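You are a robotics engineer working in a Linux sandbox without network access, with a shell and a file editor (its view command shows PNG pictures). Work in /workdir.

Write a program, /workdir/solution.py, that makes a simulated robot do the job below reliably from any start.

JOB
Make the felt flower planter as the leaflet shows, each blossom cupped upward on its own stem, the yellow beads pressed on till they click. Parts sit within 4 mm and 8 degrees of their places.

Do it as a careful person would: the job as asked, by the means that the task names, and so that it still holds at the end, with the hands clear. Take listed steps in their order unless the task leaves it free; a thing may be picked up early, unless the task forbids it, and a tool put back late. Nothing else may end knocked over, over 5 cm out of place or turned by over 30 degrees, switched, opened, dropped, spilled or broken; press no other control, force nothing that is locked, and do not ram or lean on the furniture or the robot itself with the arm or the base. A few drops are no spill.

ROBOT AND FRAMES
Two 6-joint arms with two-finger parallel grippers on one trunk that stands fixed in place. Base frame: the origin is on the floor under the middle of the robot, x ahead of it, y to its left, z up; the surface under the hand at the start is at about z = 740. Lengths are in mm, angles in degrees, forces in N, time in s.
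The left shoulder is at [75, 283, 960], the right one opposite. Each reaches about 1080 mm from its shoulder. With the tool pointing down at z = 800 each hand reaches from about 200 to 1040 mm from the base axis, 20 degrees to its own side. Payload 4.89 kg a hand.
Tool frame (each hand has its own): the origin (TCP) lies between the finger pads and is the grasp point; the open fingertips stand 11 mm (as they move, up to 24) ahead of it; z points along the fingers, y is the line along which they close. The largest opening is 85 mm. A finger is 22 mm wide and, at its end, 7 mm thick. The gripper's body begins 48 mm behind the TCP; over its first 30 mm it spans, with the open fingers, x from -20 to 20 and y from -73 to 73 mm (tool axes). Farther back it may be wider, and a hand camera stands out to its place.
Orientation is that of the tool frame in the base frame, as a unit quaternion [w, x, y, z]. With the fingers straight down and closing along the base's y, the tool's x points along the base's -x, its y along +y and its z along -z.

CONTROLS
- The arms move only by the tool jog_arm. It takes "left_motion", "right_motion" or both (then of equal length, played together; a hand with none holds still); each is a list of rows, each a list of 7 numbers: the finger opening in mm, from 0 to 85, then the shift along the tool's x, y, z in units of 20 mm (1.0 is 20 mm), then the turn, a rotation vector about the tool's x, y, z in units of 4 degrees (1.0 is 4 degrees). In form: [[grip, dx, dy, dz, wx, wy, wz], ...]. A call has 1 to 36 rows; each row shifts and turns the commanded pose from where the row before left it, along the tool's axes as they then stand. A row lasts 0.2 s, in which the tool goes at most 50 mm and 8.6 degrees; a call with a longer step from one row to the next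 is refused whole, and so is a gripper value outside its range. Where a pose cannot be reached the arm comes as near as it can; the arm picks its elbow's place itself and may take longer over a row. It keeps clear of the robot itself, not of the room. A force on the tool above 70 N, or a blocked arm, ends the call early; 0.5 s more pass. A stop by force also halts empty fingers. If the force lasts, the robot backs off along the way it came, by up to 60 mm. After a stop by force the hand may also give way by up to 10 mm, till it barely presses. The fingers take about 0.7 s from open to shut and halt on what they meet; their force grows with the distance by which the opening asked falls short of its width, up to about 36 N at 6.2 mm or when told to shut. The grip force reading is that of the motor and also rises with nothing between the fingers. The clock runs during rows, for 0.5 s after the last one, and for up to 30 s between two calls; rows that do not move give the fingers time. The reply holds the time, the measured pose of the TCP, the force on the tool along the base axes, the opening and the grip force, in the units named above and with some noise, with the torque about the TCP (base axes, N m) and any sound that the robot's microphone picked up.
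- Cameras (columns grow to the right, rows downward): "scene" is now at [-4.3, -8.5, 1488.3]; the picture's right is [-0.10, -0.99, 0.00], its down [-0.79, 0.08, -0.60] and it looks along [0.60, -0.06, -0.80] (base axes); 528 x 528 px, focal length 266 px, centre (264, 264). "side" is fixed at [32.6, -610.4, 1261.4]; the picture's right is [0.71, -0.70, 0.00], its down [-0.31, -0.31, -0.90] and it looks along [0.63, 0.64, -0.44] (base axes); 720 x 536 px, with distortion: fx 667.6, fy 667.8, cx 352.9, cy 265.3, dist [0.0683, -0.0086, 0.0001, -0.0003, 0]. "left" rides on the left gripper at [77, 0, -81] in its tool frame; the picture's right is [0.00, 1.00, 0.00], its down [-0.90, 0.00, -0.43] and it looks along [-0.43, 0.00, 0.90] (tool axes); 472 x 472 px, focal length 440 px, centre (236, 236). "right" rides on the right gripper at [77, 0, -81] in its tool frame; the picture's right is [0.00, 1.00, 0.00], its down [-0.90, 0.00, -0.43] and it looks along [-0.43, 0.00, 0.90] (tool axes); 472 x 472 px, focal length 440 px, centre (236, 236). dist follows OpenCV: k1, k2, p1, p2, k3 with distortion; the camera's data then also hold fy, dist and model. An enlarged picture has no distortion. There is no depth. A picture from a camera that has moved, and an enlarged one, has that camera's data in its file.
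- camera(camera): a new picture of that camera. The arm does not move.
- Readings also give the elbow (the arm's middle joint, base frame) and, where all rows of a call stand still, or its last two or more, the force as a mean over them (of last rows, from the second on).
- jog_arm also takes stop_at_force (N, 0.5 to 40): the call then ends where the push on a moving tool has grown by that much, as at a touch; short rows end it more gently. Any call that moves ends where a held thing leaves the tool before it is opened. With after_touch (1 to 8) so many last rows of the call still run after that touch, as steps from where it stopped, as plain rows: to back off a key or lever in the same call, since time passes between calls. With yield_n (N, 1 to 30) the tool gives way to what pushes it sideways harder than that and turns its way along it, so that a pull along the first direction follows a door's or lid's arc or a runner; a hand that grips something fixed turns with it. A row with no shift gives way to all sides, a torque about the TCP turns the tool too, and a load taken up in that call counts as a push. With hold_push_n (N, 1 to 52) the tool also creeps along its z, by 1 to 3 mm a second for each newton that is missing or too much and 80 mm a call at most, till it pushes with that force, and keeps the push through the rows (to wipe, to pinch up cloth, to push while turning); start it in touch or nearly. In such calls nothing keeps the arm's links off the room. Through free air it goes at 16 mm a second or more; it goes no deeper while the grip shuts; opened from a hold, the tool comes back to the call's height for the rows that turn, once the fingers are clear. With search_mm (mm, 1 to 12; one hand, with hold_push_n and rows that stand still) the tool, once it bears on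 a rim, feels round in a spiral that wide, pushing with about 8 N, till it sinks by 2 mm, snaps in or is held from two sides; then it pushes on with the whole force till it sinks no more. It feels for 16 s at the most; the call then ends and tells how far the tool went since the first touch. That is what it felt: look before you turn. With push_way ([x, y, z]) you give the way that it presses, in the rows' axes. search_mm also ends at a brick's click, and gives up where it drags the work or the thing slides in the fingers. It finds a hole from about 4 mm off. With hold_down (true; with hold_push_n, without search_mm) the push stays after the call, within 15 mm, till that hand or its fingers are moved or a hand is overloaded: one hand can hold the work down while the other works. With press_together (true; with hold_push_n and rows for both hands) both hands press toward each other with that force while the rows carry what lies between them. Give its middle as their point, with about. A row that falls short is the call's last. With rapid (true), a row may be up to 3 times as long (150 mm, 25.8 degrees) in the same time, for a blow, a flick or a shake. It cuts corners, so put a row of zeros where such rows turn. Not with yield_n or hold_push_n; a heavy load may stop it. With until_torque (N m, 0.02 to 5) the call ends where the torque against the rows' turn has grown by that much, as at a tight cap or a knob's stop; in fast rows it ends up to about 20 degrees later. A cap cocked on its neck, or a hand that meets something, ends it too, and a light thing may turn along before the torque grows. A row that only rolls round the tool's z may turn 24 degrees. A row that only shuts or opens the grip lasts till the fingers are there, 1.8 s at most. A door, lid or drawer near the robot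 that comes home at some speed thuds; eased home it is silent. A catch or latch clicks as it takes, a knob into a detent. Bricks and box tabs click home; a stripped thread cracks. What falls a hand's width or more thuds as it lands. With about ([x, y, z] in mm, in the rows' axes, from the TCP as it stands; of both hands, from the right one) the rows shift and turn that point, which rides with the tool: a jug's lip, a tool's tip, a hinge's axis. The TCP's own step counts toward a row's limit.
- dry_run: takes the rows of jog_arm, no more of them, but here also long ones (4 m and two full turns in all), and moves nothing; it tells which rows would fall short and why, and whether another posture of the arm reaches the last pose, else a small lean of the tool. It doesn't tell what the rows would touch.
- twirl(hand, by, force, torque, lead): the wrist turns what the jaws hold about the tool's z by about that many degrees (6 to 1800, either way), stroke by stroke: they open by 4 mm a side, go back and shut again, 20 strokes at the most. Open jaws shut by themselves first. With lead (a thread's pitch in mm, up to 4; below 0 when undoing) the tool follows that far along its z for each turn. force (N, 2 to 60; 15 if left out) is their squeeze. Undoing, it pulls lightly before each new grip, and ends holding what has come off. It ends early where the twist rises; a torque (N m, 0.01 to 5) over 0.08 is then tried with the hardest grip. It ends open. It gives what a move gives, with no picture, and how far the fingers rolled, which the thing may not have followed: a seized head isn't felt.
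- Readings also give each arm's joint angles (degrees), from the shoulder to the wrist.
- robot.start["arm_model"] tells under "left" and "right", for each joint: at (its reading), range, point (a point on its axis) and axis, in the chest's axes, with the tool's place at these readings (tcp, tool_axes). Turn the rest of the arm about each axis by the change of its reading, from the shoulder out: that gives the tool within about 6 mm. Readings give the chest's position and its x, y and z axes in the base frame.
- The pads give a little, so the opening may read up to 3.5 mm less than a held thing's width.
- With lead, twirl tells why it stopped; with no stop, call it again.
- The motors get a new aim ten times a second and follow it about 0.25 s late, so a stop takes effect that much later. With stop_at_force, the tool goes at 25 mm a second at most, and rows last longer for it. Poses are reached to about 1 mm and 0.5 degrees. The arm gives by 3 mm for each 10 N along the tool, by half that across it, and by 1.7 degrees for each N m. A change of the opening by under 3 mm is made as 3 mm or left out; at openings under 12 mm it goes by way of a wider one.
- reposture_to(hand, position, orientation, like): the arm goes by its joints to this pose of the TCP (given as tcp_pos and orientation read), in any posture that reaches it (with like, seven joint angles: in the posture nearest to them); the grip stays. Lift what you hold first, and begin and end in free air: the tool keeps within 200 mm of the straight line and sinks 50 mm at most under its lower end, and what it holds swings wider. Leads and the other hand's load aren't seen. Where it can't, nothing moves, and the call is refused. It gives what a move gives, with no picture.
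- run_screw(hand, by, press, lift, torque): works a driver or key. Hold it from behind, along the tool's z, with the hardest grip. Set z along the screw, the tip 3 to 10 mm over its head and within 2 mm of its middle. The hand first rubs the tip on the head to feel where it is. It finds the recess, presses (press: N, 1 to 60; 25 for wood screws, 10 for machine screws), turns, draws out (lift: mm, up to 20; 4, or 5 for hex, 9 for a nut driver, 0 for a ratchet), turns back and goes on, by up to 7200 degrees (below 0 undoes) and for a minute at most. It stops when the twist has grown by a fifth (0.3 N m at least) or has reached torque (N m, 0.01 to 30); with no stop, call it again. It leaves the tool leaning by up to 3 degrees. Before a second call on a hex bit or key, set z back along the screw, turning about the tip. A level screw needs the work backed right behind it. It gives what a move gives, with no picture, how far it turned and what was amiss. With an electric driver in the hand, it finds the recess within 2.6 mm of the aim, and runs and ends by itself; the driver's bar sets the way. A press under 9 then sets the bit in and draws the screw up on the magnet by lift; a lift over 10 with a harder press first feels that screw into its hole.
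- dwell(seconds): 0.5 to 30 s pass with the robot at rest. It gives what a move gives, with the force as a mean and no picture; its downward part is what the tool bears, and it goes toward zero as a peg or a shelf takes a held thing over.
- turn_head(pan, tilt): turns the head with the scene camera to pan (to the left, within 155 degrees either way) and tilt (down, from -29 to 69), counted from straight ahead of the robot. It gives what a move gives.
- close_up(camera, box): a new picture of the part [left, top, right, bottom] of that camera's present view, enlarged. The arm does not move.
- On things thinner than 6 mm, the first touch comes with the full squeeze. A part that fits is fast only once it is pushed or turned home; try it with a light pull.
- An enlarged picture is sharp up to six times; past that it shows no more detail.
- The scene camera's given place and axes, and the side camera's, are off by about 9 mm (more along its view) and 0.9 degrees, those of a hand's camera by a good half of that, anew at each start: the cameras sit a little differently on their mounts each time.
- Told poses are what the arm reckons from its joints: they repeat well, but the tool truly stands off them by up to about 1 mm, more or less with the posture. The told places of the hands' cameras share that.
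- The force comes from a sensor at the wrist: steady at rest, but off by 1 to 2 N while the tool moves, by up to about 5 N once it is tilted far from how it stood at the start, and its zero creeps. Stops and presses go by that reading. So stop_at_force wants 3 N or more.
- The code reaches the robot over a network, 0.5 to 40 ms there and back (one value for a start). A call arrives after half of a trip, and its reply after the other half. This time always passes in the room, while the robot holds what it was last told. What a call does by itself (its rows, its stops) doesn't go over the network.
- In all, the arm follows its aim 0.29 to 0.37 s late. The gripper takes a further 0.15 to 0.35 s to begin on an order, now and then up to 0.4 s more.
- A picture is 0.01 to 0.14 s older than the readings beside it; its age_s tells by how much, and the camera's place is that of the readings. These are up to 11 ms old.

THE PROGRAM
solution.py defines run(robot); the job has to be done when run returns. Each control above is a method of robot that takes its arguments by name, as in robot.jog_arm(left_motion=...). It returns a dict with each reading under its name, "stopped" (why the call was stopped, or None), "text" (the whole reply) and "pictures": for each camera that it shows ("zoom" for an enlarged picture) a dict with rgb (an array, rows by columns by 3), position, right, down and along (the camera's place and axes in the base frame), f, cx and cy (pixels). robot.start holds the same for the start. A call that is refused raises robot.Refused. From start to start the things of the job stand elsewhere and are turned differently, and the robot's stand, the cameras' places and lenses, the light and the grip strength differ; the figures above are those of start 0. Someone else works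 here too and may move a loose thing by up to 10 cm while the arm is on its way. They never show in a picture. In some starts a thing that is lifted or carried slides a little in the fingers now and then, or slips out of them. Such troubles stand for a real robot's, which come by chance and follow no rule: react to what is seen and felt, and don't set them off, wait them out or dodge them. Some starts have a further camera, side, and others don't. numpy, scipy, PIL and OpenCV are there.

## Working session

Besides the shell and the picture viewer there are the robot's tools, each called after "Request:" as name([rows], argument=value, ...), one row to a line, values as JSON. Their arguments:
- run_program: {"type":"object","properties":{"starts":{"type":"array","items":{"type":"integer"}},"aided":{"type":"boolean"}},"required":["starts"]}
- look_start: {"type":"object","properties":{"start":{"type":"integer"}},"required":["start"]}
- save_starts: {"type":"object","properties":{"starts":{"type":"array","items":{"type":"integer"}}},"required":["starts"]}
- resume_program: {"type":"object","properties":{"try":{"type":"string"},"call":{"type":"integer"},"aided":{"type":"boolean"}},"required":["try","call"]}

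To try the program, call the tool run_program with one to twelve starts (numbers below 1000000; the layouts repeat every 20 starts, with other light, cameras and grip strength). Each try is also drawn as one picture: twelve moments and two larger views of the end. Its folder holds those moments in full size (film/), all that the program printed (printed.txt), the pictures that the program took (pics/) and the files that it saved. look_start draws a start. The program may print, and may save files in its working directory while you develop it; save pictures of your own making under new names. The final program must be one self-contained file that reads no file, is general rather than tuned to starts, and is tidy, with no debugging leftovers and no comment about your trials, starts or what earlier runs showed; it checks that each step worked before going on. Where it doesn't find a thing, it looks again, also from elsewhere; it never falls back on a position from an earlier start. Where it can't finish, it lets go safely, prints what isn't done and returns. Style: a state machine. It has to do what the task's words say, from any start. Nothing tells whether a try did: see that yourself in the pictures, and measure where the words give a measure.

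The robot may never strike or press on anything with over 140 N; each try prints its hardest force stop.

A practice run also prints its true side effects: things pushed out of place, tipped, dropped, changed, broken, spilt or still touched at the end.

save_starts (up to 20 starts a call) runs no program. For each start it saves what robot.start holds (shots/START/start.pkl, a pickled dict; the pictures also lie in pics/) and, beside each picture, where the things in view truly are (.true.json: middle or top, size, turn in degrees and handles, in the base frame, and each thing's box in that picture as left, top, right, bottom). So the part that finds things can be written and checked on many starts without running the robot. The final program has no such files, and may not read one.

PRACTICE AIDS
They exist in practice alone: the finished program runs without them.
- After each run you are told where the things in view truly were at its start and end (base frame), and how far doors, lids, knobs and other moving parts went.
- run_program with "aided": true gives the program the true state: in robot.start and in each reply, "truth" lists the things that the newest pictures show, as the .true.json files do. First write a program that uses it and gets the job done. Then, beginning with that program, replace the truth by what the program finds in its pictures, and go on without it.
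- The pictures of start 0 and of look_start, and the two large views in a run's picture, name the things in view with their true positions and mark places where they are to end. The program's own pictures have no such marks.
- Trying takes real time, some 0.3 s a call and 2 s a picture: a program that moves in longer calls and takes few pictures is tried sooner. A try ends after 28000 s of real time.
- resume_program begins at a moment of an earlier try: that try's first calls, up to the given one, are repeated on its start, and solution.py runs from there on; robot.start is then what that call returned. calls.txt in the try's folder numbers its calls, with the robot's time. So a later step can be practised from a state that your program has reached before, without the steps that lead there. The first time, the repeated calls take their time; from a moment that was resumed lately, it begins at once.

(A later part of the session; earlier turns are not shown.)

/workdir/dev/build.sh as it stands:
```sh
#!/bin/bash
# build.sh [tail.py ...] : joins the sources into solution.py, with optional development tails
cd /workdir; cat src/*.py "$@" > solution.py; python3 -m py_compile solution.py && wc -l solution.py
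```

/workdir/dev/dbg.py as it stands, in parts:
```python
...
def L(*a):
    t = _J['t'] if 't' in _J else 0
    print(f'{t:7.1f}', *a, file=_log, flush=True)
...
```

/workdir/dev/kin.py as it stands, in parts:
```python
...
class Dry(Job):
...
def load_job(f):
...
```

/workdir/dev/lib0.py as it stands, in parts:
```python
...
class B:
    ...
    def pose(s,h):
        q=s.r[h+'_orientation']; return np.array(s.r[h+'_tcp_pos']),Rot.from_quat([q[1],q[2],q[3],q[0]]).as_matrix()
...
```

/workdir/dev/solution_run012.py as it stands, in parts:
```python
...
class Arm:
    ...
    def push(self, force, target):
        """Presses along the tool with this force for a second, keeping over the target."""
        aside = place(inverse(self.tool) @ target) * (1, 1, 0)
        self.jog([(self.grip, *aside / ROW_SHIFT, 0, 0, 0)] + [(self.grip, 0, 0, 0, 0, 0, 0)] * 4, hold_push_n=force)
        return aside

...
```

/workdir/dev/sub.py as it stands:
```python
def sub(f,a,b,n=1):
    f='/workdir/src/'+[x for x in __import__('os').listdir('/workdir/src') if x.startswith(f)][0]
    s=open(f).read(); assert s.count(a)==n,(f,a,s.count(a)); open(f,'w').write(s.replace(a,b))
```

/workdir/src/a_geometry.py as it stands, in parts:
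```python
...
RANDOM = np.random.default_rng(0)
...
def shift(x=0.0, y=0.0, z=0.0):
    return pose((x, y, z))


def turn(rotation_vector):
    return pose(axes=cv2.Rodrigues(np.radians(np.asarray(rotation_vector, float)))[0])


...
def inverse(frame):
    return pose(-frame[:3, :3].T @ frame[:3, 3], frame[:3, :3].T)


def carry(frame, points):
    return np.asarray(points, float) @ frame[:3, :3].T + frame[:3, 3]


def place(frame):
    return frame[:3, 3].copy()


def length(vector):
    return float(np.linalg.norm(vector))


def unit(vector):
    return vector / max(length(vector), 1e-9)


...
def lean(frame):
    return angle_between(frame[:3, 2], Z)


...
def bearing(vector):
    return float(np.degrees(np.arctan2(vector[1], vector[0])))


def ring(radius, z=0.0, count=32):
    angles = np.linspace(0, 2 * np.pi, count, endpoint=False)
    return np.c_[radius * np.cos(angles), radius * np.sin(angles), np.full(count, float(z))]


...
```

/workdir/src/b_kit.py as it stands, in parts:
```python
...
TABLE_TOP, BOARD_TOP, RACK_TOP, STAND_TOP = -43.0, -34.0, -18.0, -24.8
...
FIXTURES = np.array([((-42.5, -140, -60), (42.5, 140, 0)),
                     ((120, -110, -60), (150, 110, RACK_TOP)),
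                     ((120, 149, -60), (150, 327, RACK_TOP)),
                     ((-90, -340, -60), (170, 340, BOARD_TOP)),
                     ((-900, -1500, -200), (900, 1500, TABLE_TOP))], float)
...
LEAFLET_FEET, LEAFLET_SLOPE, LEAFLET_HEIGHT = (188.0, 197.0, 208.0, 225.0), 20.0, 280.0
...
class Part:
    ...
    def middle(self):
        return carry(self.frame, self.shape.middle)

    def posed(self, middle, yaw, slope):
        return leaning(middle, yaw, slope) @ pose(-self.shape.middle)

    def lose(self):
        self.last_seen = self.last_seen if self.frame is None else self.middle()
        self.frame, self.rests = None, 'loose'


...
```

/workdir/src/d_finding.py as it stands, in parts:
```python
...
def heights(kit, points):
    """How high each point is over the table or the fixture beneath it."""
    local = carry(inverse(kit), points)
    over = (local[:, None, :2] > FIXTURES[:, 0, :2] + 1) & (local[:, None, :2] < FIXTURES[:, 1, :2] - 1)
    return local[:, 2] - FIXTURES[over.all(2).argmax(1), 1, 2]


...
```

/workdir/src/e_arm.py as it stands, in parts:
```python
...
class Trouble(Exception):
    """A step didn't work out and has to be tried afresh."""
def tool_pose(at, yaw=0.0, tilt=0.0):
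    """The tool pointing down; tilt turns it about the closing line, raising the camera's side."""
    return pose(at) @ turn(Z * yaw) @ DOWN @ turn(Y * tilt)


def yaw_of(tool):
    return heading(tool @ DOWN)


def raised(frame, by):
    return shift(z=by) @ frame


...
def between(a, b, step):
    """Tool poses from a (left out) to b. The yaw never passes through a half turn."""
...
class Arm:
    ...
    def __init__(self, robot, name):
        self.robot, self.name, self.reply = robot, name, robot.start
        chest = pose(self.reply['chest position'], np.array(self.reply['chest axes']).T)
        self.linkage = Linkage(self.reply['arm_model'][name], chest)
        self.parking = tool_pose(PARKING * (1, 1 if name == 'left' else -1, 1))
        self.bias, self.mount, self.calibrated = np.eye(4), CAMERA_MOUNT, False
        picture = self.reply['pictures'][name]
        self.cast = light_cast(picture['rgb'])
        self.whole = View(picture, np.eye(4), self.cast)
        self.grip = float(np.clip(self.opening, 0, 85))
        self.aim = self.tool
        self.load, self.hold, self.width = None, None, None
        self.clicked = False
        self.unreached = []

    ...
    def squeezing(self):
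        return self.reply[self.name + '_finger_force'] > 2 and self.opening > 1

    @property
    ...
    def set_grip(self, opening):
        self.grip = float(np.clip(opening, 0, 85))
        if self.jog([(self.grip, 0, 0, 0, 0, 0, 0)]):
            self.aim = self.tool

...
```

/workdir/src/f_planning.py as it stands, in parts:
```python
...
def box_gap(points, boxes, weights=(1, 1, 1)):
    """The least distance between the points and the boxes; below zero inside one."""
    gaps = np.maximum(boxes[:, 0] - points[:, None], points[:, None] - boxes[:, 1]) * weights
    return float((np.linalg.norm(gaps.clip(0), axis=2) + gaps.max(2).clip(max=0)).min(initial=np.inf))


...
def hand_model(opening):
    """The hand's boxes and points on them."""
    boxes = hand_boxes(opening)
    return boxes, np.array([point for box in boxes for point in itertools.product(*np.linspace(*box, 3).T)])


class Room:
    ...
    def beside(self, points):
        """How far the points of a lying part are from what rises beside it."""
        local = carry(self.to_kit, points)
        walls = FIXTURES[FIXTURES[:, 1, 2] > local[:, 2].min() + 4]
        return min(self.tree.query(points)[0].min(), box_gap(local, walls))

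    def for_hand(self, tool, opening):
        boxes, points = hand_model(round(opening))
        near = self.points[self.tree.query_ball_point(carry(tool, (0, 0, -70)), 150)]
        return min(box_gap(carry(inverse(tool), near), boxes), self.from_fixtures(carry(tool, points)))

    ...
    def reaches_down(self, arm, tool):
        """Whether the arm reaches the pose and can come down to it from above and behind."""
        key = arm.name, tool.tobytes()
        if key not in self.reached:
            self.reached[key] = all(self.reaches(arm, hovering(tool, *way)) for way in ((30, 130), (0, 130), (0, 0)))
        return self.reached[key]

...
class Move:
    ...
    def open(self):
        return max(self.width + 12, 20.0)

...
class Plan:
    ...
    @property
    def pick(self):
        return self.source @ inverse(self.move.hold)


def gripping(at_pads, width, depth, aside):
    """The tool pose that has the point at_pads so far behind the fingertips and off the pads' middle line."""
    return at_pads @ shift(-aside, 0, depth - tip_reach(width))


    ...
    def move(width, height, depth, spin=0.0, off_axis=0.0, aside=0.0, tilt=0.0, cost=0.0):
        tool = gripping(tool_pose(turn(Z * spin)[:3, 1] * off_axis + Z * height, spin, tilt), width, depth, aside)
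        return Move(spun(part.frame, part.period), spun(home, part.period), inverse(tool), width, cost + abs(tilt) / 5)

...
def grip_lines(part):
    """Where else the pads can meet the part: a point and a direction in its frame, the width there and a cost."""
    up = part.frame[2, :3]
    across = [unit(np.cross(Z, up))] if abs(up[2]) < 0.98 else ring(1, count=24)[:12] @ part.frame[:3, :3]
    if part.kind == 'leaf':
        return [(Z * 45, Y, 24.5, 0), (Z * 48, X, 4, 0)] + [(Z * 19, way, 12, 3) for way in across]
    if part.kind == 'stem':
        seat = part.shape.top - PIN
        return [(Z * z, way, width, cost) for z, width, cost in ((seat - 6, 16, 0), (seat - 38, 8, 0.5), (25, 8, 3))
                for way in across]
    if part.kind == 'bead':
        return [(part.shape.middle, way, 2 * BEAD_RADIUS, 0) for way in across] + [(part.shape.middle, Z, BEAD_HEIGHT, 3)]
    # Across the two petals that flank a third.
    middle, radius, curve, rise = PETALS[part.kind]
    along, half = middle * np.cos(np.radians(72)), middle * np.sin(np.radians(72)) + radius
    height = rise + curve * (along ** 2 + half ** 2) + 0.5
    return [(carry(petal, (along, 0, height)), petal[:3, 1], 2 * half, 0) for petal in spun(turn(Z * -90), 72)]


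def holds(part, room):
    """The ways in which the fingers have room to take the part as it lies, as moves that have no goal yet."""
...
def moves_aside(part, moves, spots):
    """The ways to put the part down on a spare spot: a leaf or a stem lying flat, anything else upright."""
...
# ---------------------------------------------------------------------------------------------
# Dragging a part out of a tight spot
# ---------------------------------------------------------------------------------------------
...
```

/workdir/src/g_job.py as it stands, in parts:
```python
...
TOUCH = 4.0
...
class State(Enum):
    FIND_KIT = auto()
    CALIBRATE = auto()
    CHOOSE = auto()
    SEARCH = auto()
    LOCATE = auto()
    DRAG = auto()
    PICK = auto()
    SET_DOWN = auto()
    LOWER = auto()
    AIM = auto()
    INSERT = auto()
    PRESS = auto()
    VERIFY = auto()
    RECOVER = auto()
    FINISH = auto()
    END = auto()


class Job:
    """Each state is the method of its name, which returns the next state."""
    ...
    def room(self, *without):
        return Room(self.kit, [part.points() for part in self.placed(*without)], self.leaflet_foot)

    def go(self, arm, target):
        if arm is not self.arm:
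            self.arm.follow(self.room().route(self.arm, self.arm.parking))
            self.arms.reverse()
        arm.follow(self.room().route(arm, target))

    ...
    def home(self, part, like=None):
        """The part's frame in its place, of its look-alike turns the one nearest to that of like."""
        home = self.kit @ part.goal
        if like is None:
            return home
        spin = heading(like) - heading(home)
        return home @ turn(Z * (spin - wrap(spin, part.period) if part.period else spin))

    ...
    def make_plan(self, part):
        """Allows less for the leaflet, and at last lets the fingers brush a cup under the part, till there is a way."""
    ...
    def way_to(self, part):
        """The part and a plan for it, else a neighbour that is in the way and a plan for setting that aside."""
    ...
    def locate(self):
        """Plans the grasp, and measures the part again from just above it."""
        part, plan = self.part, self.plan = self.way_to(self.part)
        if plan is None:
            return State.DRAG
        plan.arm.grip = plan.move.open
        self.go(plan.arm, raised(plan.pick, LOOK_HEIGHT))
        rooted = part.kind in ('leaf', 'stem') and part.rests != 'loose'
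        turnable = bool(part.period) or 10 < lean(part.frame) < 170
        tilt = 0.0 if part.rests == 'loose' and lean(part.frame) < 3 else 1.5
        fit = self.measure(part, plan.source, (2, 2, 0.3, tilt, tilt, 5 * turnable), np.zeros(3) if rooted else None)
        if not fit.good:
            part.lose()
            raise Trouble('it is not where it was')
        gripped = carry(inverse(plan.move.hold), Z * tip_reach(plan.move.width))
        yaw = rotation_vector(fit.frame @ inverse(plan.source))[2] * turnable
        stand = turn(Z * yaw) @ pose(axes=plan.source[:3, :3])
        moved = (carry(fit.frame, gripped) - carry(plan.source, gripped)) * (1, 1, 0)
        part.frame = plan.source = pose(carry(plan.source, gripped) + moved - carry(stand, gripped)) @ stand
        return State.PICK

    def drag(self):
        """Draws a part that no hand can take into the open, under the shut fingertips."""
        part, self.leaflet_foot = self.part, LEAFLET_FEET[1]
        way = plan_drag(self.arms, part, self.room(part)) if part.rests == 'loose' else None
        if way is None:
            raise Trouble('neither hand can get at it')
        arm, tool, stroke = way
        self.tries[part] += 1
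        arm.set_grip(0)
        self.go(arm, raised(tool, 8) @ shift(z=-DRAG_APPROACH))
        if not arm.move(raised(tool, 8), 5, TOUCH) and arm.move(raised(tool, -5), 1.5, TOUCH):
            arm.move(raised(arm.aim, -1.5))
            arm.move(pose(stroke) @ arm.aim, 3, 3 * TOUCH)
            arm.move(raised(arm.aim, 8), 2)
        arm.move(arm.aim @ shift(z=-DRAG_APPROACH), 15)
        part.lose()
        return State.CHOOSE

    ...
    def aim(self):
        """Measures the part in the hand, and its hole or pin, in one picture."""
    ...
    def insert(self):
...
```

```bash
cd /workdir; cat > /tmp/e1.py <<'EOF'
exec(open('/workdir/dev/sub.py').read())
s=open('/workdir/src/f_planning.py').read()
i=s.index('# Dragging a part out of a tight spot')
s=s[:i]+'''# Pushing a part out of a tight spot
# ---------------------------------------------------------------------------------------------

PUSH_TILTS = (0, 15, -15, 30, -30, 45, -45)


def room_to_grip(part, stroke, room):
    """The most room that open fingers would have at the part after this shift."""
    lines = [(carry(part.frame, point) + stroke, part.frame[:3, :3] @ way, width)
             for point, way, width, _ in grip_lines(part)]
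    return max(room.for_hand(gripping(tool_pose(point + Z * 4, bearing(way) + side), width, 0, 0), width + 12)
               for point, way, width in lines for side in (90, -90))


def clearing_strokes(part, room, variety):
    """The shifts that are free to a lying part, those first that leave most room to grip it."""
    points, axis = part.points(), unit(part.frame[:3, 2] * (1, 1, 0))
    lengthwise = [axis, -axis] if part.kind in ('leaf', 'stem') else []
    tightest, rated = min(room.beside(points), 2) - 1.5, []
    for way in lengthwise + list(ring(1, count=16)):
        # A long part goes straight only when it is pushed from one end.
        cost = 3 * length(np.cross(way, axis)) * bool(lengthwise) + RANDOM.uniform(0, variety)
        for size in itertools.takewhile(lambda size: room.beside(points + way * size) > tightest, range(6, 200, 6)):
            if size > 10:
                rated.append((cost + size / 40 - min(room_to_grip(part, way * size, room), 8), way * size))
    return [stroke for _, stroke in sorted(rated, key=lambda pair: pair[0])]


def stands_behind(part, way):
    """Tool poses in which the back of a shut fingertip stands behind the part, just over what that lies on."""
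    points = part.points()
    for tilt, aside, side in itertools.product(PUSH_TILTS, (0, 4, -4, 8, -8), (90, -90)):
        tool = gripping(tool_pose(part.middle(), bearing(way) + side, tilt), 0, 0, aside - 6 * np.sign(tilt))
        tool = raised(tool, points[:, 2].min() + 1.2 - carry(tool, hand_model(0)[1])[:, 2].min())
        met = np.abs(carry(inverse(tool), points)[:, 0]) < 13
        if met.any() and abs(yaw_of(tool)) < 166:
            yield pose(way * (((points[met] - part.middle()) @ way).min() - 18)) @ tool


def plan_push(arms, part, room, variety):
    """An arm, the tool pose from which it pushes the part and its stroke, or None."""
    def clear(tool):
        return all(room.for_hand(raised(tool, by), 0) > 1.5 for by in (0, 12, 25, 45, 70, 100))

    for shift_wanted in clearing_strokes(part, room, variety)[:80]:
        stroke = shift_wanted + 9 * unit(shift_wanted)
        for tool in filter(clear, stands_behind(part, unit(stroke))):
            path = between(tool, pose(stroke) @ tool, 8)
            if clear(path[-1]) and all(room.for_hand(each, 0) > 1.5 for each in path):
                for arm in arms:
                    if room.reaches_down(arm, tool) and room.reaches_down(arm, path[-1]):
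                        return arm, tool, stroke
    return None


'''
open('/workdir/src/f_planning.py','w').write(s)
s=open('/workdir/src/g_job.py').read()
i=s.index('    def drag(self):'); k=s.index('    def pick(self):')
s=s[:i]+'''    def push(self):
        """Pushes a part that no hand can take into the open, with the shut fingertips."""
        part, self.leaflet_foot = self.part, LEAFLET_FEET[1]
        way = plan_push(self.arms, part, self.room(part), self.tries[part]) if part.rests == 'loose' else None
        if way is None:
            raise Trouble('neither hand can get at it')
        arm, tool, stroke = way
        self.tries[part] += 1
        arm.set_grip(0)
        self.go(arm, raised(tool, 25))
        if not arm.move(tool, 4, TOUCH) or arm.tool[2, 3] < tool[2, 3] + 2:
            arm.move(pose(stroke) @ arm.aim, 5, 2 * TOUCH)
            arm.move(pose(-5 * unit(stroke)) @ arm.aim)
        arm.move(raised(arm.aim, 45), 15)
        part.lose()
        return State.CHOOSE

'''+s[k:]
s=s.replace('State.DRAG','State.PUSH').replace('    DRAG = auto()','    PUSH = auto()')
open('/workdir/src/g_job.py','w').write(s)
sub('e',"""        return self.reply[self.name + '_finger_force'] > 2 and self.opening > 1
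""","""        \"\"\"Whether something keeps the fingers from the opening asked.\"\"\"
        return self.reply[self.name + '_finger_force'] > 2 and self.opening > self.grip + 1.2
""")
sub('f',"""        return [(Z * 45, Y, 24.5, 0), (Z * 48, X, 4, 0)] + [(Z * 19, way, 12, 3) for way in across]
""","""        return ([(Z * 45, Y, 24.5, 0), (Z * 48, X, 4, 0)]
                + [(Z * z, way, width, cost) for z, width, cost in ((19, 12, 3), (7, 6, 6)) for way in across])
""")
EOF
python3 /tmp/e1.py; sed -n 1,12p dev/base.py; grep -h "gf" runs/022_start*/log.txt | awk '{for(i=1;i<=NF;i++) if($i=="open") print $(i+1), $(i+3)}' | awk '$2>2{printf "%.0f\n",$1}' | sort -n | uniq -c | tr '\n' ';'
cat > dev/s38.py <<'EOF'
import sys; sys.path.insert(0,'/workdir/dev')
from kin import *
for f in ('/workdir/runs/021_start38/066_locate.job','/workdir/runs/022_start38/038_locate.job'):
    j=load_job(f); p=j.part
    print(p, 'plan', j.make_plan(p) is not None)
    t=time.process_time(); j.leaflet_foot=197
    r=j.room(p)
    w=plan_push(j.arms,p,r,1); print(carry(inverse(j.kit),p.middle()), p.frame[:3,2], w[0].name, place(inverse(j.kit)@w[1]), yaw_of(w[1]), 180-lean(w[1]), w[2], time.process_time()-t)
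    p.frame=pose(w[2]-9*unit(w[2]))@p.frame; print(j.make_plan(p) is not None)
EOF
cd dev; python3 s38.py
```

```text
import sys,pickle,glob,json,time
for _f in sorted(glob.glob('/workdir/src/*.py')): exec(compile(open(_f).read(),_f,'exec'))
np.set_printoptions(suppress=True,precision=2,linewidth=170)
def truth(i):
    t=json.load(open(f'/workdir/shots/{i}/pics/000_scene.true.json')); t=[x for x in t.values() if isinstance(x,list)][0]
    return np.array([e for e in t if e['name']=='large pink blossom'][0]['centre'])-[608,241,764]+[555,-50,783.3]
def told(c): return pose(c['position'],np.c_[c['right'],c['down'],c['along']])
def load_fit(f):
    d=pickle.load(open(f,'rb')); sights=[]
    for p,fr,cast,h in d['views']:
        p=dict(p); p['rgb']=cv2.imdecode(p['rgb'],1); v=View(p,fr,cast); v.raw=p['rgb']; sights.append((v,h))
    d['sights']=sights; d['shape']=Shape(*d['shape']); return d
    253 0;    145 2;    174 15;    166 16;     13 31;      1 32;     14 34;    136 36;     12 37;    153 54;      4 55;short stem of flower 3 plan False
[108.57  -0.35 -27.22] [ 0.07 -1.    0.05] right [104.98 -71.22  -8.96] 3.767197547612937 0.0 [ -7.29 110.76  -0.  ] 1.54372379
   short stem of flower 3: right cpu 1.3 tilt 0 yaw -86 put -90 home False foot 188.0
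True
   leaf of flower 4: right cpu 0.9 tilt 0 yaw 65 put 90 home False foot 188.0
leaf of flower 4 plan True
[  59.06 -124.08  -28.59] [-0.42 -0.91 -0.05] right [ 59.31 -73.01  -8.96] -1.4210854715202007e-14 0.0 [ -0. -69.   0.] 5.377904439000001
   leaf of flower 4: right cpu 1.5 tilt 0 yaw 65 put 90 home False foot 188.0
True
```

```bash
cd /workdir/dev; cat > mc3.py <<'EOF'
# landing spots close to walls: is there a plan, at once or after pushes
from kin import *
rng=np.random.default_rng(int(sys.argv[1])); kinds=sys.argv[3:]
for n in range(int(sys.argv[2])):
    i=int(rng.integers(20)); j=Dry(i); j.verbose=None
    k=int(rng.choice([k for k,p in enumerate(j.parts) if p.kind in kinds])); p=j.parts[k]
    for q in j.parts[16:]: q.frame=j.true[q]
    for q in j.parts[:k]: q.frame=j.home(q); q.rests='fitted'; q.done=True
    a,b=p.middle(),place(j.home(p)); room=j.room(p)
    while True:
        xy=a+(b-a)*rng.uniform()+rng.normal(0,30,3)
        slope={'leaf':95,'stem':rng.choice([88]),'bead':rng.choice([0,90])}.get(p.kind,rng.choice([0,0,180]))
        fr=p.posed(xy,rng.uniform(0,360) if rng.uniform()<.5 else rng.choice([90,-90])+rng.normal(0,6),slope)@turn(Z*rng.uniform(0,72)*p.blossom)
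        l=carry(inverse(j.kit)@fr,p.shape.points)
        over=np.all((l[:,None,:2]>FIXTURES[:,0,:2])&(l[:,None,:2]<FIXTURES[:,1,:2]),axis=2).argmax(1)
        if len(set(over))>1: continue
        fr=raised(fr,FIXTURES[over[0],1,2]-l[:,2].min())
        pts=carry(fr,p.shape.points)
        if room.tree.query(pts)[0].min()>2 and 0<room.beside(pts)<6: break
    p.frame=fr; p.rests='loose'; j.part=p; t=time.process_time(); res=''; at=(p.middle()-place(j.kit)).round(0); ax=p.frame[:3,2].copy()
    for tries in range(4):
        q,pl=j.way_to(p)
        if pl:
            res+=('home' if pl.move.home else 'aside')+('' if q is p else f' NEIGHBOUR {q}')+f' tilt {180-lean(pl.pick):.0f} w {pl.move.width:.0f} cost {pl.cost:.0f}'; break
        j.leaflet_foot=197; w=plan_push(j.arms,p,j.room(p),tries+1)
        if w is None: res+='NONE'; break
        res+=f'push {w[2][:2].round()} tilt {180-lean(w[1]):.0f}; '; p.frame=pose(w[2]-9*unit(w[2]))@p.frame
    print(i,k,p.kind,slope,at,ax.round(1),res,f'cpu {time.process_time()-t:.0f}',flush=True)
EOF
export OMP_NUM_THREADS=1 OPENBLAS_NUM_THREADS=1; (timeout 550 python3 mc3.py 1 70 leaf stem > o1.txt 2>&1 &); timeout 550 python3 mc3.py 2 70 large small bead > o2.txt 2>&1; sleep 5; wc -l o1.txt o2.txt; grep -E "push|NONE|Error" o1.txt o2.txt | cut -c8-
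```

```text
  70 o1.txt
  27 o2.txt
  97 total
2 2 leaf 95 [ 57. -58. -29.] [ 0.  -1.  -0.1] push [  -0. -105.] tilt 0; home tilt 42 w 24 cost 22 cpu 6
0 0 leaf 95 [101.  68. -29.] [-0.3  0.9 -0.1] push [ -8. -19.] tilt 45; push [ -0. -21.] tilt 0; push [-7. 20.] tilt 45; push [  7. -20.] tilt 0;  cpu 22
3 2 leaf 95 [ 54.  34. -29.] [ 0.2  1.  -0.1] NONE cpu 8
10 6 stem 88 [191. 268. -36.] [0.2 1.  0. ] push [ -0. -21.] tilt 30; push [ -0. -21.] tilt 30; push [ -0. -21.] tilt 30; push [ -0. -21.] tilt 30;  cpu 12
15 3 leaf 95 [  59. -108.  -29.] [ 0.   1.  -0.1] push [ -2. -33.] tilt 0; aside tilt 0 w 12 cost 13 cpu 7
13 7 stem 88 [ 51.  26. -27.] [-0. -1.  0.] NONE cpu 15
12 6 stem 88 [183. 264. -36.] [0.1 1.  0. ] push [ -0. -21.] tilt 15; push [ -0. -21.] tilt 15; push [ -0. -21.] tilt 15; push [ -0. -21.] tilt 15;  cpu 13
8 7 stem 88 [108. 147. -27.] [-0.  1.  0.] push [  2. -75.] tilt 0; home tilt 42 w 16 cost 12 cpu 7
19 4 stem 88 [106. 240. -27.] [ 0. -1.  0.] push [ 0. 87.] tilt 30; aside tilt 0 w 8 cost 11 cpu 8
11 2 leaf 95 [ 59. -60. -29.] [ 0.  -1.  -0.1] push [  3. -87.] tilt 0; aside tilt 0 w 24 cost 10 cpu 5
5 1 leaf 95 [ 59.  30. -29.] [-0.1  1.  -0.1] push [  5. -81.] tilt 0; push [  1. -21.] tilt 0; push [ 0. 21.] tilt 0; push [ -0. -21.] tilt 0;  cpu 19
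15 1 leaf 95 [ 59.  32. -29.] [-0.1  1.  -0.1] push [  7. -69.] tilt 0; push [  2. -21.] tilt 0; aside tilt 0 w 6 cost 22 cpu 9
7 0 leaf 95 [ 55.  98. -29.] [ 0.1 -1.  -0.1] push [   8. -129.] tilt 0; push [  1. -21.] tilt 0; push [ 0. 21.] tilt 0; push [ -0. -21.] tilt 0;  cpu 21
2 7 stem 88 [ 53.  31. -27.] [ 0.1 -1.   0. ] NONE cpu 15
3 7 stem 88 [ 57.  76. -27.] [0.1 1.  0. ] NONE cpu 15
8 3 leaf 95 [ 61. -86. -29.] [-0.1  1.  -0.1] push [  4. -45.] tilt 0; aside tilt 0 w 6 cost 14 cpu 6
4 1 leaf 95 [ 64.  52. -29.] [ 0.4 -0.9 -0.1] push [ 0. 21.] tilt 0; push [ 0. 21.] tilt 0; push [ 0. 21.] tilt 0; push [ -0. -21.] tilt 0;  cpu 23
14 2 leaf 95 [ 56. -26. -29.] [ 0.1  1.  -0.1] push [ 7. 75.] tilt 0; push [ 2. 21.] tilt 0; push [ 0. 21.] tilt 0; push [ 0. 21.] tilt 0;  cpu 17
16 2 leaf 95 [ 57.  10. -29.] [-0.1  1.  -0.1] NONE cpu 8
17 1 leaf 95 [ 59.  11. -29.] [-0.2  1.  -0.1] push [ 10. -62.] tilt 0; aside tilt 0 w 6 cost 16 cpu 5
1 5 stem 88 [ 63. 106. -27.] [-0.2  1.   0. ] push [ 0. 39.] tilt 0; home tilt 42 w 16 cost 13 cpu 9
3 2 leaf 95 [ 60.   1. -29.] [ 0.  -1.  -0.1] push [  3. -57.] tilt 0; push [ 0. 21.] tilt 0; push [ -0. -21.] tilt 0; push [  1. -21.] tilt 0;  cpu 16
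9 7 stem 88 [109. -28. -27.] [-0.  1.  0.] NONE cpu 12
7 7 stem 88 [156. 193. -27.] [0.1 1.  0. ] push [ -0. -21.] tilt 0; aside tilt 0 w 8 cost 13 cpu 4
16 11 large 0 [ -8. -69.   6.] [0. 0. 1.] NONE cpu 31
14 12 small 180 [11. 51.  6.] [ 0. -0. -1.] NONE cpu 30
12 16 bead 0 [29. 36.  7.] [0. 0. 1.] NONE cpu 88
17 9 large 180 [-6. 94.  5.] [-0. -0. -1.] NONE cpu 22
13 14 small 0 [  3. -89.   6.] [0. 0. 1.] NONE cpu 32
13 16 bead 90 [ 28. 103.   8.] [-0.1 -1.   0. ] NONE cpu 24
5 14 small 0 [ -0. -19.   6.] [0. 0. 1.] NONE cpu 38
14 16 bead 0 [ 50.  82. -27.] [0. 0. 1.] NONE cpu 58
9 18 bead 90 [ 25. -44.   8.] [-0. -1.  0.] NONE cpu 31
8 18 bead 0 [ 53. -52. -27.] [0. 0. 1.] NONE cpu 70
13 9 large 0 [-3. -8.  6.] [0. 0. 1.] NONE cpu 29
18 14 small 0 [-6. -9.  6.] [0. 0. 1.] NONE cpu 40
```

```bash
cd /workdir; cat > /tmp/e2.py <<'EOF'
exec(open('/workdir/dev/sub.py').read())
s=open('/workdir/src/f_planning.py').read()
i=s.index('PUSH_TILTS = ')
s=s[:i]+'''# The tool's yaw against the stroke, and its tilt: a fingertip pushes with its back, or pokes with its edge.
PUSH_STANCES = ([(side, tilt) for tilt in (0, 15, -15, 30, -30) for side in (90, -90)]
                + [(0, -30), (0, -45), (0, -60), (180, 30), (180, 50), (180, 70)])


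def room_to_grip(part, stroke, room):
    """The most room that open, upright fingers would have at the part after this shift."""
    lines = [(carry(part.frame, point) + stroke, part.frame[:3, :3] @ way, width)
             for point, way, width, _ in grip_lines(part)]
    return max((room.for_hand(gripping(tool_pose(point + Z * 4, bearing(way) + side), width, 0, 0), width + 12)
                for point, way, width in lines if abs(way[2]) < 0.3 for side in (90, -90)), default=0.0)


def clearing_shifts(part, room, variety):
    """The directions and lengths that are free to a lying part, those first that leave most room to grip it."""
    points, axis = part.points(), unit(part.frame[:3, 2] * (1, 1, 0))
    lengthwise = [axis, -axis] if part.kind in ('leaf', 'stem') else []
    tightest, rated = min(room.beside(points), 4) - 1.5, []
    for way in lengthwise + list(ring(1, count=16)):
        # A long part goes straight only when it is pushed from one end.
        cost = 3 * length(np.cross(way, axis)) * bool(lengthwise) + RANDOM.uniform(0, variety)
        for size in itertools.takewhile(lambda size: room.beside(points + way * size) > tightest, range(6, 200, 6)):
            grip = np.clip(room_to_grip(part, way * size, room), -4, 8)
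            rated.append((cost + abs(size - 40) / 40 - grip, tuple(way), size))
    return [entry[1:] for entry in sorted(rated)]


def stands_behind(part, way):
    """Tool poses in which the shut fingertips stand just behind the part, and just over what that lies on."""
    points, (boxes, on_hand) = part.points(), hand_model(0)
    for (side, tilt), aside in itertools.product(PUSH_STANCES, (0, 4, -4, 8, -8)):
        tool = tool_pose(part.middle() + np.cross(Z, way) * aside, bearing(way) + side, tilt)
        tool = gripping(tool, 0, 0, -6 * np.sign(tilt))
        tool = raised(tool, points[:, 2].min() + 1.2 - carry(tool, on_hand[on_hand[:, 2] > 0])[:, 2].min())
        while box_gap(carry(inverse(tool), points), boxes[[0, 1, 3, 4]]) < 3:
            tool = pose(-3 * way) @ tool
        if abs(yaw_of(tool)) < 166:
            yield tool


def plan_push(arms, part, room, variety):
    """An arm and its tool poses for a push: over the start, at the start, at the end and over that. Or None."""
    def clear(*poses):
        return all(room.for_hand(tool, 0) > 1.5 for a, b in zip(poses, poses[1:]) for tool in between(b, a, 10) + [b])

    def withdrawn(tool):
        return tool @ shift(z=-60)

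    @lru_cache(maxsize=None)
    def starts(way):
        return [tool for tool in stands_behind(part, np.array(way))
                if clear(raised(withdrawn(tool), 90), withdrawn(tool), tool)]

    for way, size in clearing_shifts(part, room, variety):
        for start in starts(way):
            end = pose(np.multiply(way, size + 5)) @ start
            path = withdrawn(start), start, end, pose(np.multiply(way, -5)) @ withdrawn(end)
            if clear(end, start) and clear(end, path[-1], raised(path[-1], 90)):
                for arm in arms:
                    if all(room.reaches_down(arm, tool) for tool in path):
                        return arm, path
    return None


'''
open('/workdir/src/f_planning.py','w').write(s)
sub('f',"""    across = [unit(np.cross(Z, up))] if abs(up[2]) < 0.98 else ring(1, count=24)[:12] @ part.frame[:3, :3]
""","""    across = ring(1, count=24)[:12] @ part.frame[:3, :3]
    if abs(up[2]) < 0.98:
        across = [carry(turn(Z * roll), unit(np.cross(Z, up))) for roll in (0, -26, 26)]
""")
s=open('/workdir/src/g_job.py').read()
i=s.index('    def push(self):'); k=s.index('    def pick(self):')
s=s[:i]+'''    def push(self):
        """Pushes a part that no hand can take into the open, with the shut fingertips."""
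        part, self.leaflet_foot = self.part, LEAFLET_FEET[1]
        way = plan_push(self.arms, part, self.room(part), self.tries[part]) if part.rests == 'loose' else None
        if way is None:
            raise Trouble('neither hand can get at it')
        arm, (over_start, start, end, over_end) = way
        self.tries[part] += 1
        arm.set_grip(0)
        self.go(arm, over_start)
        arm.move(start, 5, TOUCH)
        if arm.tool[2, 3] < start[2, 3] + 2:
            arm.move(raised(end, arm.aim[2, 3] - start[2, 3]), 5, 2 * TOUCH)
        arm.move(pose(place(over_end) - place(end)) @ arm.aim, 10)
        part.lose()
        return State.CHOOSE

'''+s[k:]
open('/workdir/src/g_job.py','w').write(s)
EOF
python3 /tmp/e2.py; cd dev; python3 - <<'EOF'
s=open('mc3.py').read()
s=s.replace("""res+=f'push {w[2][:2].round()} tilt {180-lean(w[1]):.0f}; '; p.frame=pose(w[2]-9*unit(w[2]))@p.frame""","""st=place(w[1][2])-place(w[1][1]); res+=f'push {st[:2].round()} yaw {yaw_of(w[1][1]):.0f} tilt {180-lean(w[1][1]):.0f}; '; p.frame=pose(st-5*unit(st))@p.frame
        p.frame=raised(p.frame,-heights(j.kit,p.points()).min())""")
open('mc3.py','w').write(s)
EOF
export OMP_NUM_THREADS=1 OPENBLAS_NUM_THREADS=1; (timeout 570 python3 mc3.py 1 70 leaf stem > o1.txt 2>&1 &); timeout 570 python3 mc3.py 2 70 large small bead > o2.txt 2>&1; sleep 2; wc -l o1.txt o2.txt; grep -E "push|NONE|Error" o1.txt o2.txt | cut -c8-
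```

```text
  39 o1.txt
  22 o2.txt
  61 total
2 2 leaf 95 [ 57. -58. -29.] [ 0.  -1.  -0.1] push [   0. -101.] yaw -0 tilt 0; home tilt 42 w 24 cost 22 cpu 10
0 0 leaf 95 [101.  68. -29.] [-0.3  0.9 -0.1] push [ 0. 47.] yaw -0 tilt 0; aside tilt 0 w 24 cost 11 cpu 15
3 2 leaf 95 [ 54.  34. -29.] [ 0.2  1.  -0.1] push [  0. 155.] yaw -0 tilt 0; aside tilt 0 w 12 cost 12 cpu 15
10 6 stem 88 [191. 268. -36.] [0.2 1.  0. ] push [  0. -47.] yaw -0 tilt 30; push [  0. -17.] yaw -0 tilt 30; push [ 2. 11.] yaw -11 tilt 30; push [ 0. 11.] yaw 0 tilt 30;  cpu 37
15 3 leaf 95 [  59. -108.  -29.] [ 0.   1.  -0.1] push [  0. -41.] yaw -0 tilt 0; aside tilt 0 w 12 cost 11 cpu 15
13 7 stem 88 [ 51.  26. -27.] [-0. -1.  0.] push [ 0. 47.] yaw 0 tilt 30; push [  0. -35.] yaw -90 tilt 30; push [ 0. 47.] yaw 0 tilt 30; push [ 0. 17.] yaw 0 tilt 30;  cpu 93
12 6 stem 88 [183. 264. -36.] [0.1 1.  0. ] push [  0. -47.] yaw -0 tilt 15; push [  0. -29.] yaw -0 tilt 15; push [ 0. 35.] yaw 0 tilt 15; push [  0. -35.] yaw -0 tilt 15;  cpu 38
8 7 stem 88 [108. 147. -27.] [-0.  1.  0.] push [  2. -71.] yaw 1 tilt 0; home tilt 42 w 16 cost 12 cpu 17
19 4 stem 88 [106. 240. -27.] [ 0. -1.  0.] push [ 0. 83.] yaw 0 tilt 30; aside tilt 0 w 8 cost 11 cpu 21
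11 2 leaf 95 [ 59. -60. -29.] [ 0.  -1.  -0.1] push [  0. -95.] yaw -0 tilt 0; home tilt 42 w 24 cost 14 cpu 10
5 1 leaf 95 [ 59.  30. -29.] [-0.1  1.  -0.1] push [   0. -167.] yaw -0 tilt 0; aside tilt 0 w 12 cost 11 cpu 12
15 1 leaf 95 [ 59.  32. -29.] [-0.1  1.  -0.1] push [  14. -142.] yaw 5 tilt 0; aside tilt 0 w 12 cost 12 cpu 12
7 0 leaf 95 [ 55.  98. -29.] [ 0.1 -1.  -0.1] push [ 0. 41.] yaw -0 tilt 0; aside tilt 0 w 12 cost 13 cpu 17
2 7 stem 88 [ 53.  31. -27.] [ 0.1 -1.   0. ] push [-2. 17.] yaw 5 tilt 15; push [-2. 17.] yaw 5 tilt 15; home tilt 48 w 8 cost 16 cpu 46
16 11 large 0 [ -8. -69.   6.] [0. 0. 1.] push [41.  0.] yaw 0 tilt 60; push [-35.   0.] yaw -0 tilt 30; push [35.  0.] yaw 0 tilt 60; push [ -4. -10.] yaw -23 tilt 30;  cpu 72
14 12 small 180 [11. 51.  6.] [ 0. -0. -1.] NONE cpu 24
12 16 bead 0 [29. 36.  7.] [0. 0. 1.] NONE cpu 71
17 9 large 180 [-6. 94.  5.] [-0. -0. -1.] push [ -9. -21.] yaw 67 tilt 50; push [35.  0.] yaw 0 tilt 60; push [-11. -27.] yaw 67 tilt 70; push [ -4. -10.] yaw 67 tilt 70;  cpu 94
13 14 small 0 [  3. -89.   6.] [0. 0. 1.] push [ 0. 11.] yaw 90 tilt 45; push [17.  0.] yaw 0 tilt 60; push [-16.  16.] yaw -45 tilt 50; push [17.  0.] yaw 0 tilt 60;  cpu 87
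13 16 bead 90 [ 28. 103.   8.] [-0.1 -1.   0. ] push [-27.  66.] yaw 22 tilt 30; aside tilt 14 w 15 cost 21 cpu 19
5 14 small 0 [ -0. -19.   6.] [0. 0. 1.] NONE cpu 26
14 16 bead 0 [ 50.  82. -27.] [0. 0. 1.] NONE cpu 47
9 18 bead 90 [ 25. -44.   8.] [-0. -1.  0.] push [-12. -12.] yaw -135 tilt 45; push [-12. -12.] yaw 45 tilt 50; NONE cpu 75
```

```bash
cd /workdir; for d in runs/01[3-9]* runs/02*; do n=$(grep -c -E "DROP|left the tool.*\['|held thing left" $d/log.txt 2>/dev/null); [ "$n" != "0" ] && echo "$d: drops $(grep -c DROP $d/log.txt) slips $(grep -c '!!!.*left the tool' $d/log.txt) noplan $(grep -c 'no plan' $d/log.txt) | $(tail -1 $d/printed.txt | cut -c1-150)"; done; grep -h -B3 "left the tool" runs/*/log.txt | grep -E "AIM|SET_DOWN|PICK|row [0-9]+ " | grep -v '!!!' | cut -c1-150
```

```text
runs/015_start0: drops 6 slips 0 noplan 0 | Not done: large purple blossom of flower 1, large pink blossom of flower 2, small white blossom of flower 1, small purple blossom of flower 2, bead of
runs/015_start4: drops 7 slips 0 noplan 0 | Not done: leaf of flower 4
runs/016_start22: drops 0 slips 1 noplan 0 | The planter is finished.
runs/016_start27: drops 0 slips 1 noplan 0 | The planter is finished.
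runs/017_start0: drops 0 slips 1 noplan 0 | Not done: large purple blossom of flower 1, large blue blossom of flower 3, large pink blossom of flower 2, large white blossom of flower 4, small whi
runs/018_start8: drops 0 slips 2 noplan 0 | Not done: leaf of flower 4
runs/019_start38: drops 0 slips 1 noplan 0 | The planter is finished.
runs/020_start0: drops  slips  noplan  | {'stopped': None, 'text': 'every row is in reach', 'every row is in reach': ''}
runs/021_start38: drops 0 slips 1 noplan 14 | Not done: short stem of flower 3, large blue blossom of flower 3, small pink blossom of flower 3, bead of flower 3
runs/022_start18: drops 0 slips 1 noplan 0 | The planter is finished.
runs/022_start38: drops 0 slips 1 noplan 14 | Not done: leaf of flower 4
  121.0 AIM leaf of flower 4 cpu 11
  122.8       r 7  [ 632.1 -264.4  851.1] yaw -89.5 tilt 0.5 open 0.0 gf 34.3 F [0.1, 0.0, 0.2] ['stopped in row 7 (right hand): the held thing left t
  212.9 SET_DOWN bead of flower 4 cpu 30
  215.6       l 18  [576.27 -15.57 885.17] yaw 0.3 tilt 0.2 open 9.6 gf 0.0 F [-0.1, -0.1, -0.7] ['stopped in row 10 (left hand): the held thing left 
  591.5 AIM bead of flower 4 cpu 77
  593.2       r 13  [374.7  -1.5 949.2] yaw -21.0 tilt 0.3 open 9.6 gf 3.5 F [0.4, 0.2, 0.4] ['stopped in row 6 (right hand): the held thing left the 
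   57.2 AIM leaf of flower 1 cpu 9
   59.3       l 7  [533.35  51.37 874.68] yaw -90.1 tilt 0.0 open 0.0 gf 28.6 F [-0.1, -0.2, -1.1] ['stopped in row 7 (left hand): the held thing left
  142.0 PICK leaf of flower 4 cpu 21
  147.5       r 3  [ 740.6 -140.1  856. ] yaw -89.4 tilt 0.4 open 0.0 gf 29.6 F [-0.2, -0.4, -0.3] ['stopped in row 3 (right hand): the held thing lef
  874.8 PICK bead of flower 3 cpu 127
  881.4       r 2  [ 668.4 -379.3  801.3] yaw 45.5 tilt 0.1 open 8.3 gf 0.2 F [-0.2, -0.2, -1.4] ['stopped in row 2 (right hand): the held thing left 
  538.7 AIM small pink blossom of flower 3 cpu 51
  541.8       r 13  [ 629.8 -163.8  934.1] yaw 71.8 tilt 0.2 open 30.8 gf 0.1 F [0.3, 0.6, -0.2] ['heard: thud', 'stopped in row 13 (right hand): the 
  235.7       l 15  [ 655.37 -133.17  908.68] yaw 22.8 tilt 0.3 open 10.4 gf 0.0 F [1.2, 0.8, -0.1] ['stopped in row 12 (left hand): the held thing le
  617.8 AIM bead of flower 2 cpu 105
  621.1       r 19  [ 680.6 -275.   966.2] yaw 42.2 tilt 0.1 open 8.5 gf 0.0 F [0.5, -0.6, 0.0] ['heard: thud', 'stopped in row 12 (right hand): the h
  389.4 AIM small white blossom of flower 1 cpu 21
  391.0       r 19  [ 640.7 -428.5  952.6] yaw 71.9 tilt 0.2 open 31.6 gf 3.5 F [0.9, -0.4, -0.1] ['stopped in row 5 (right hand): the held thing left
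  117.2 AIM leaf of flower 4 cpu 6
  119.0       r 7  [ 581.9 -267.4  877.3] yaw -90.2 tilt 0.5 open 0.0 gf 34.8 F [0.8, -0.1, -1.5] ['stopped in row 7 (right hand): the held thing leftgrep: runs/020_start0/log.txt: No such file or directory
grep: runs/020_start0/log.txt: No such file or directory
grep: runs/020_start0/log.txt: No such file or directory
```

```bash
cd /workdir; cat > dev/t8.py <<'EOF'
KEEP = False
# lets leaves and stems down along walls, to practise the push
_laid = set()
_options = Job.options
def _opt(self, part, room):
    k = self.parts.index(part)
    if part in _laid or k not in (0, 2, 4, 5, 6):
        yield from _options(self, part, room)
        return
    rng = np.random.default_rng([int(abs(self.robot.start['pictures']['scene']['position'][0]) * 100), k])
    r = 14 if part.kind == 'leaf' else 10
    spot = [(42.5 + r, rng.uniform(-70, 70), 3), (120 - r, rng.uniform(-50, 50), RACK_TOP + (3 if k > 3 else 60)), (-42.5 - r, rng.uniform(-70, 70), 3 + 60 * (k > 3))][rng.integers(2 if k < 6 else 3)]
    yield moves_aside(part, holds(part, room), [self.kit @ shift(*spot)])
    yield moves_aside(part, holds(part, room), [self.kit @ shift(120 - r, spot[1], RACK_TOP + 3)])
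    yield from _options(self, part, room)
Job.options = _opt
_lower = Job.lower
def _low(self):
    if self.part not in _laid:
        _laid.add(self.part); print('LAID', self.part); L('   LAID', carry(inverse(self.kit), carry(self.arm.tool @ self.arm.hold, self.part.shape.middle)))
    return _lower(self)
Job.lower = _low
def STOP(job, name): return name == 'choose' and all(p.done for p in job.parts if p.kind in ('leaf', 'stem'))
EOF
dev/build.sh dev/dbg.py dev/t8.py
```

```text
2188 solution.py
```

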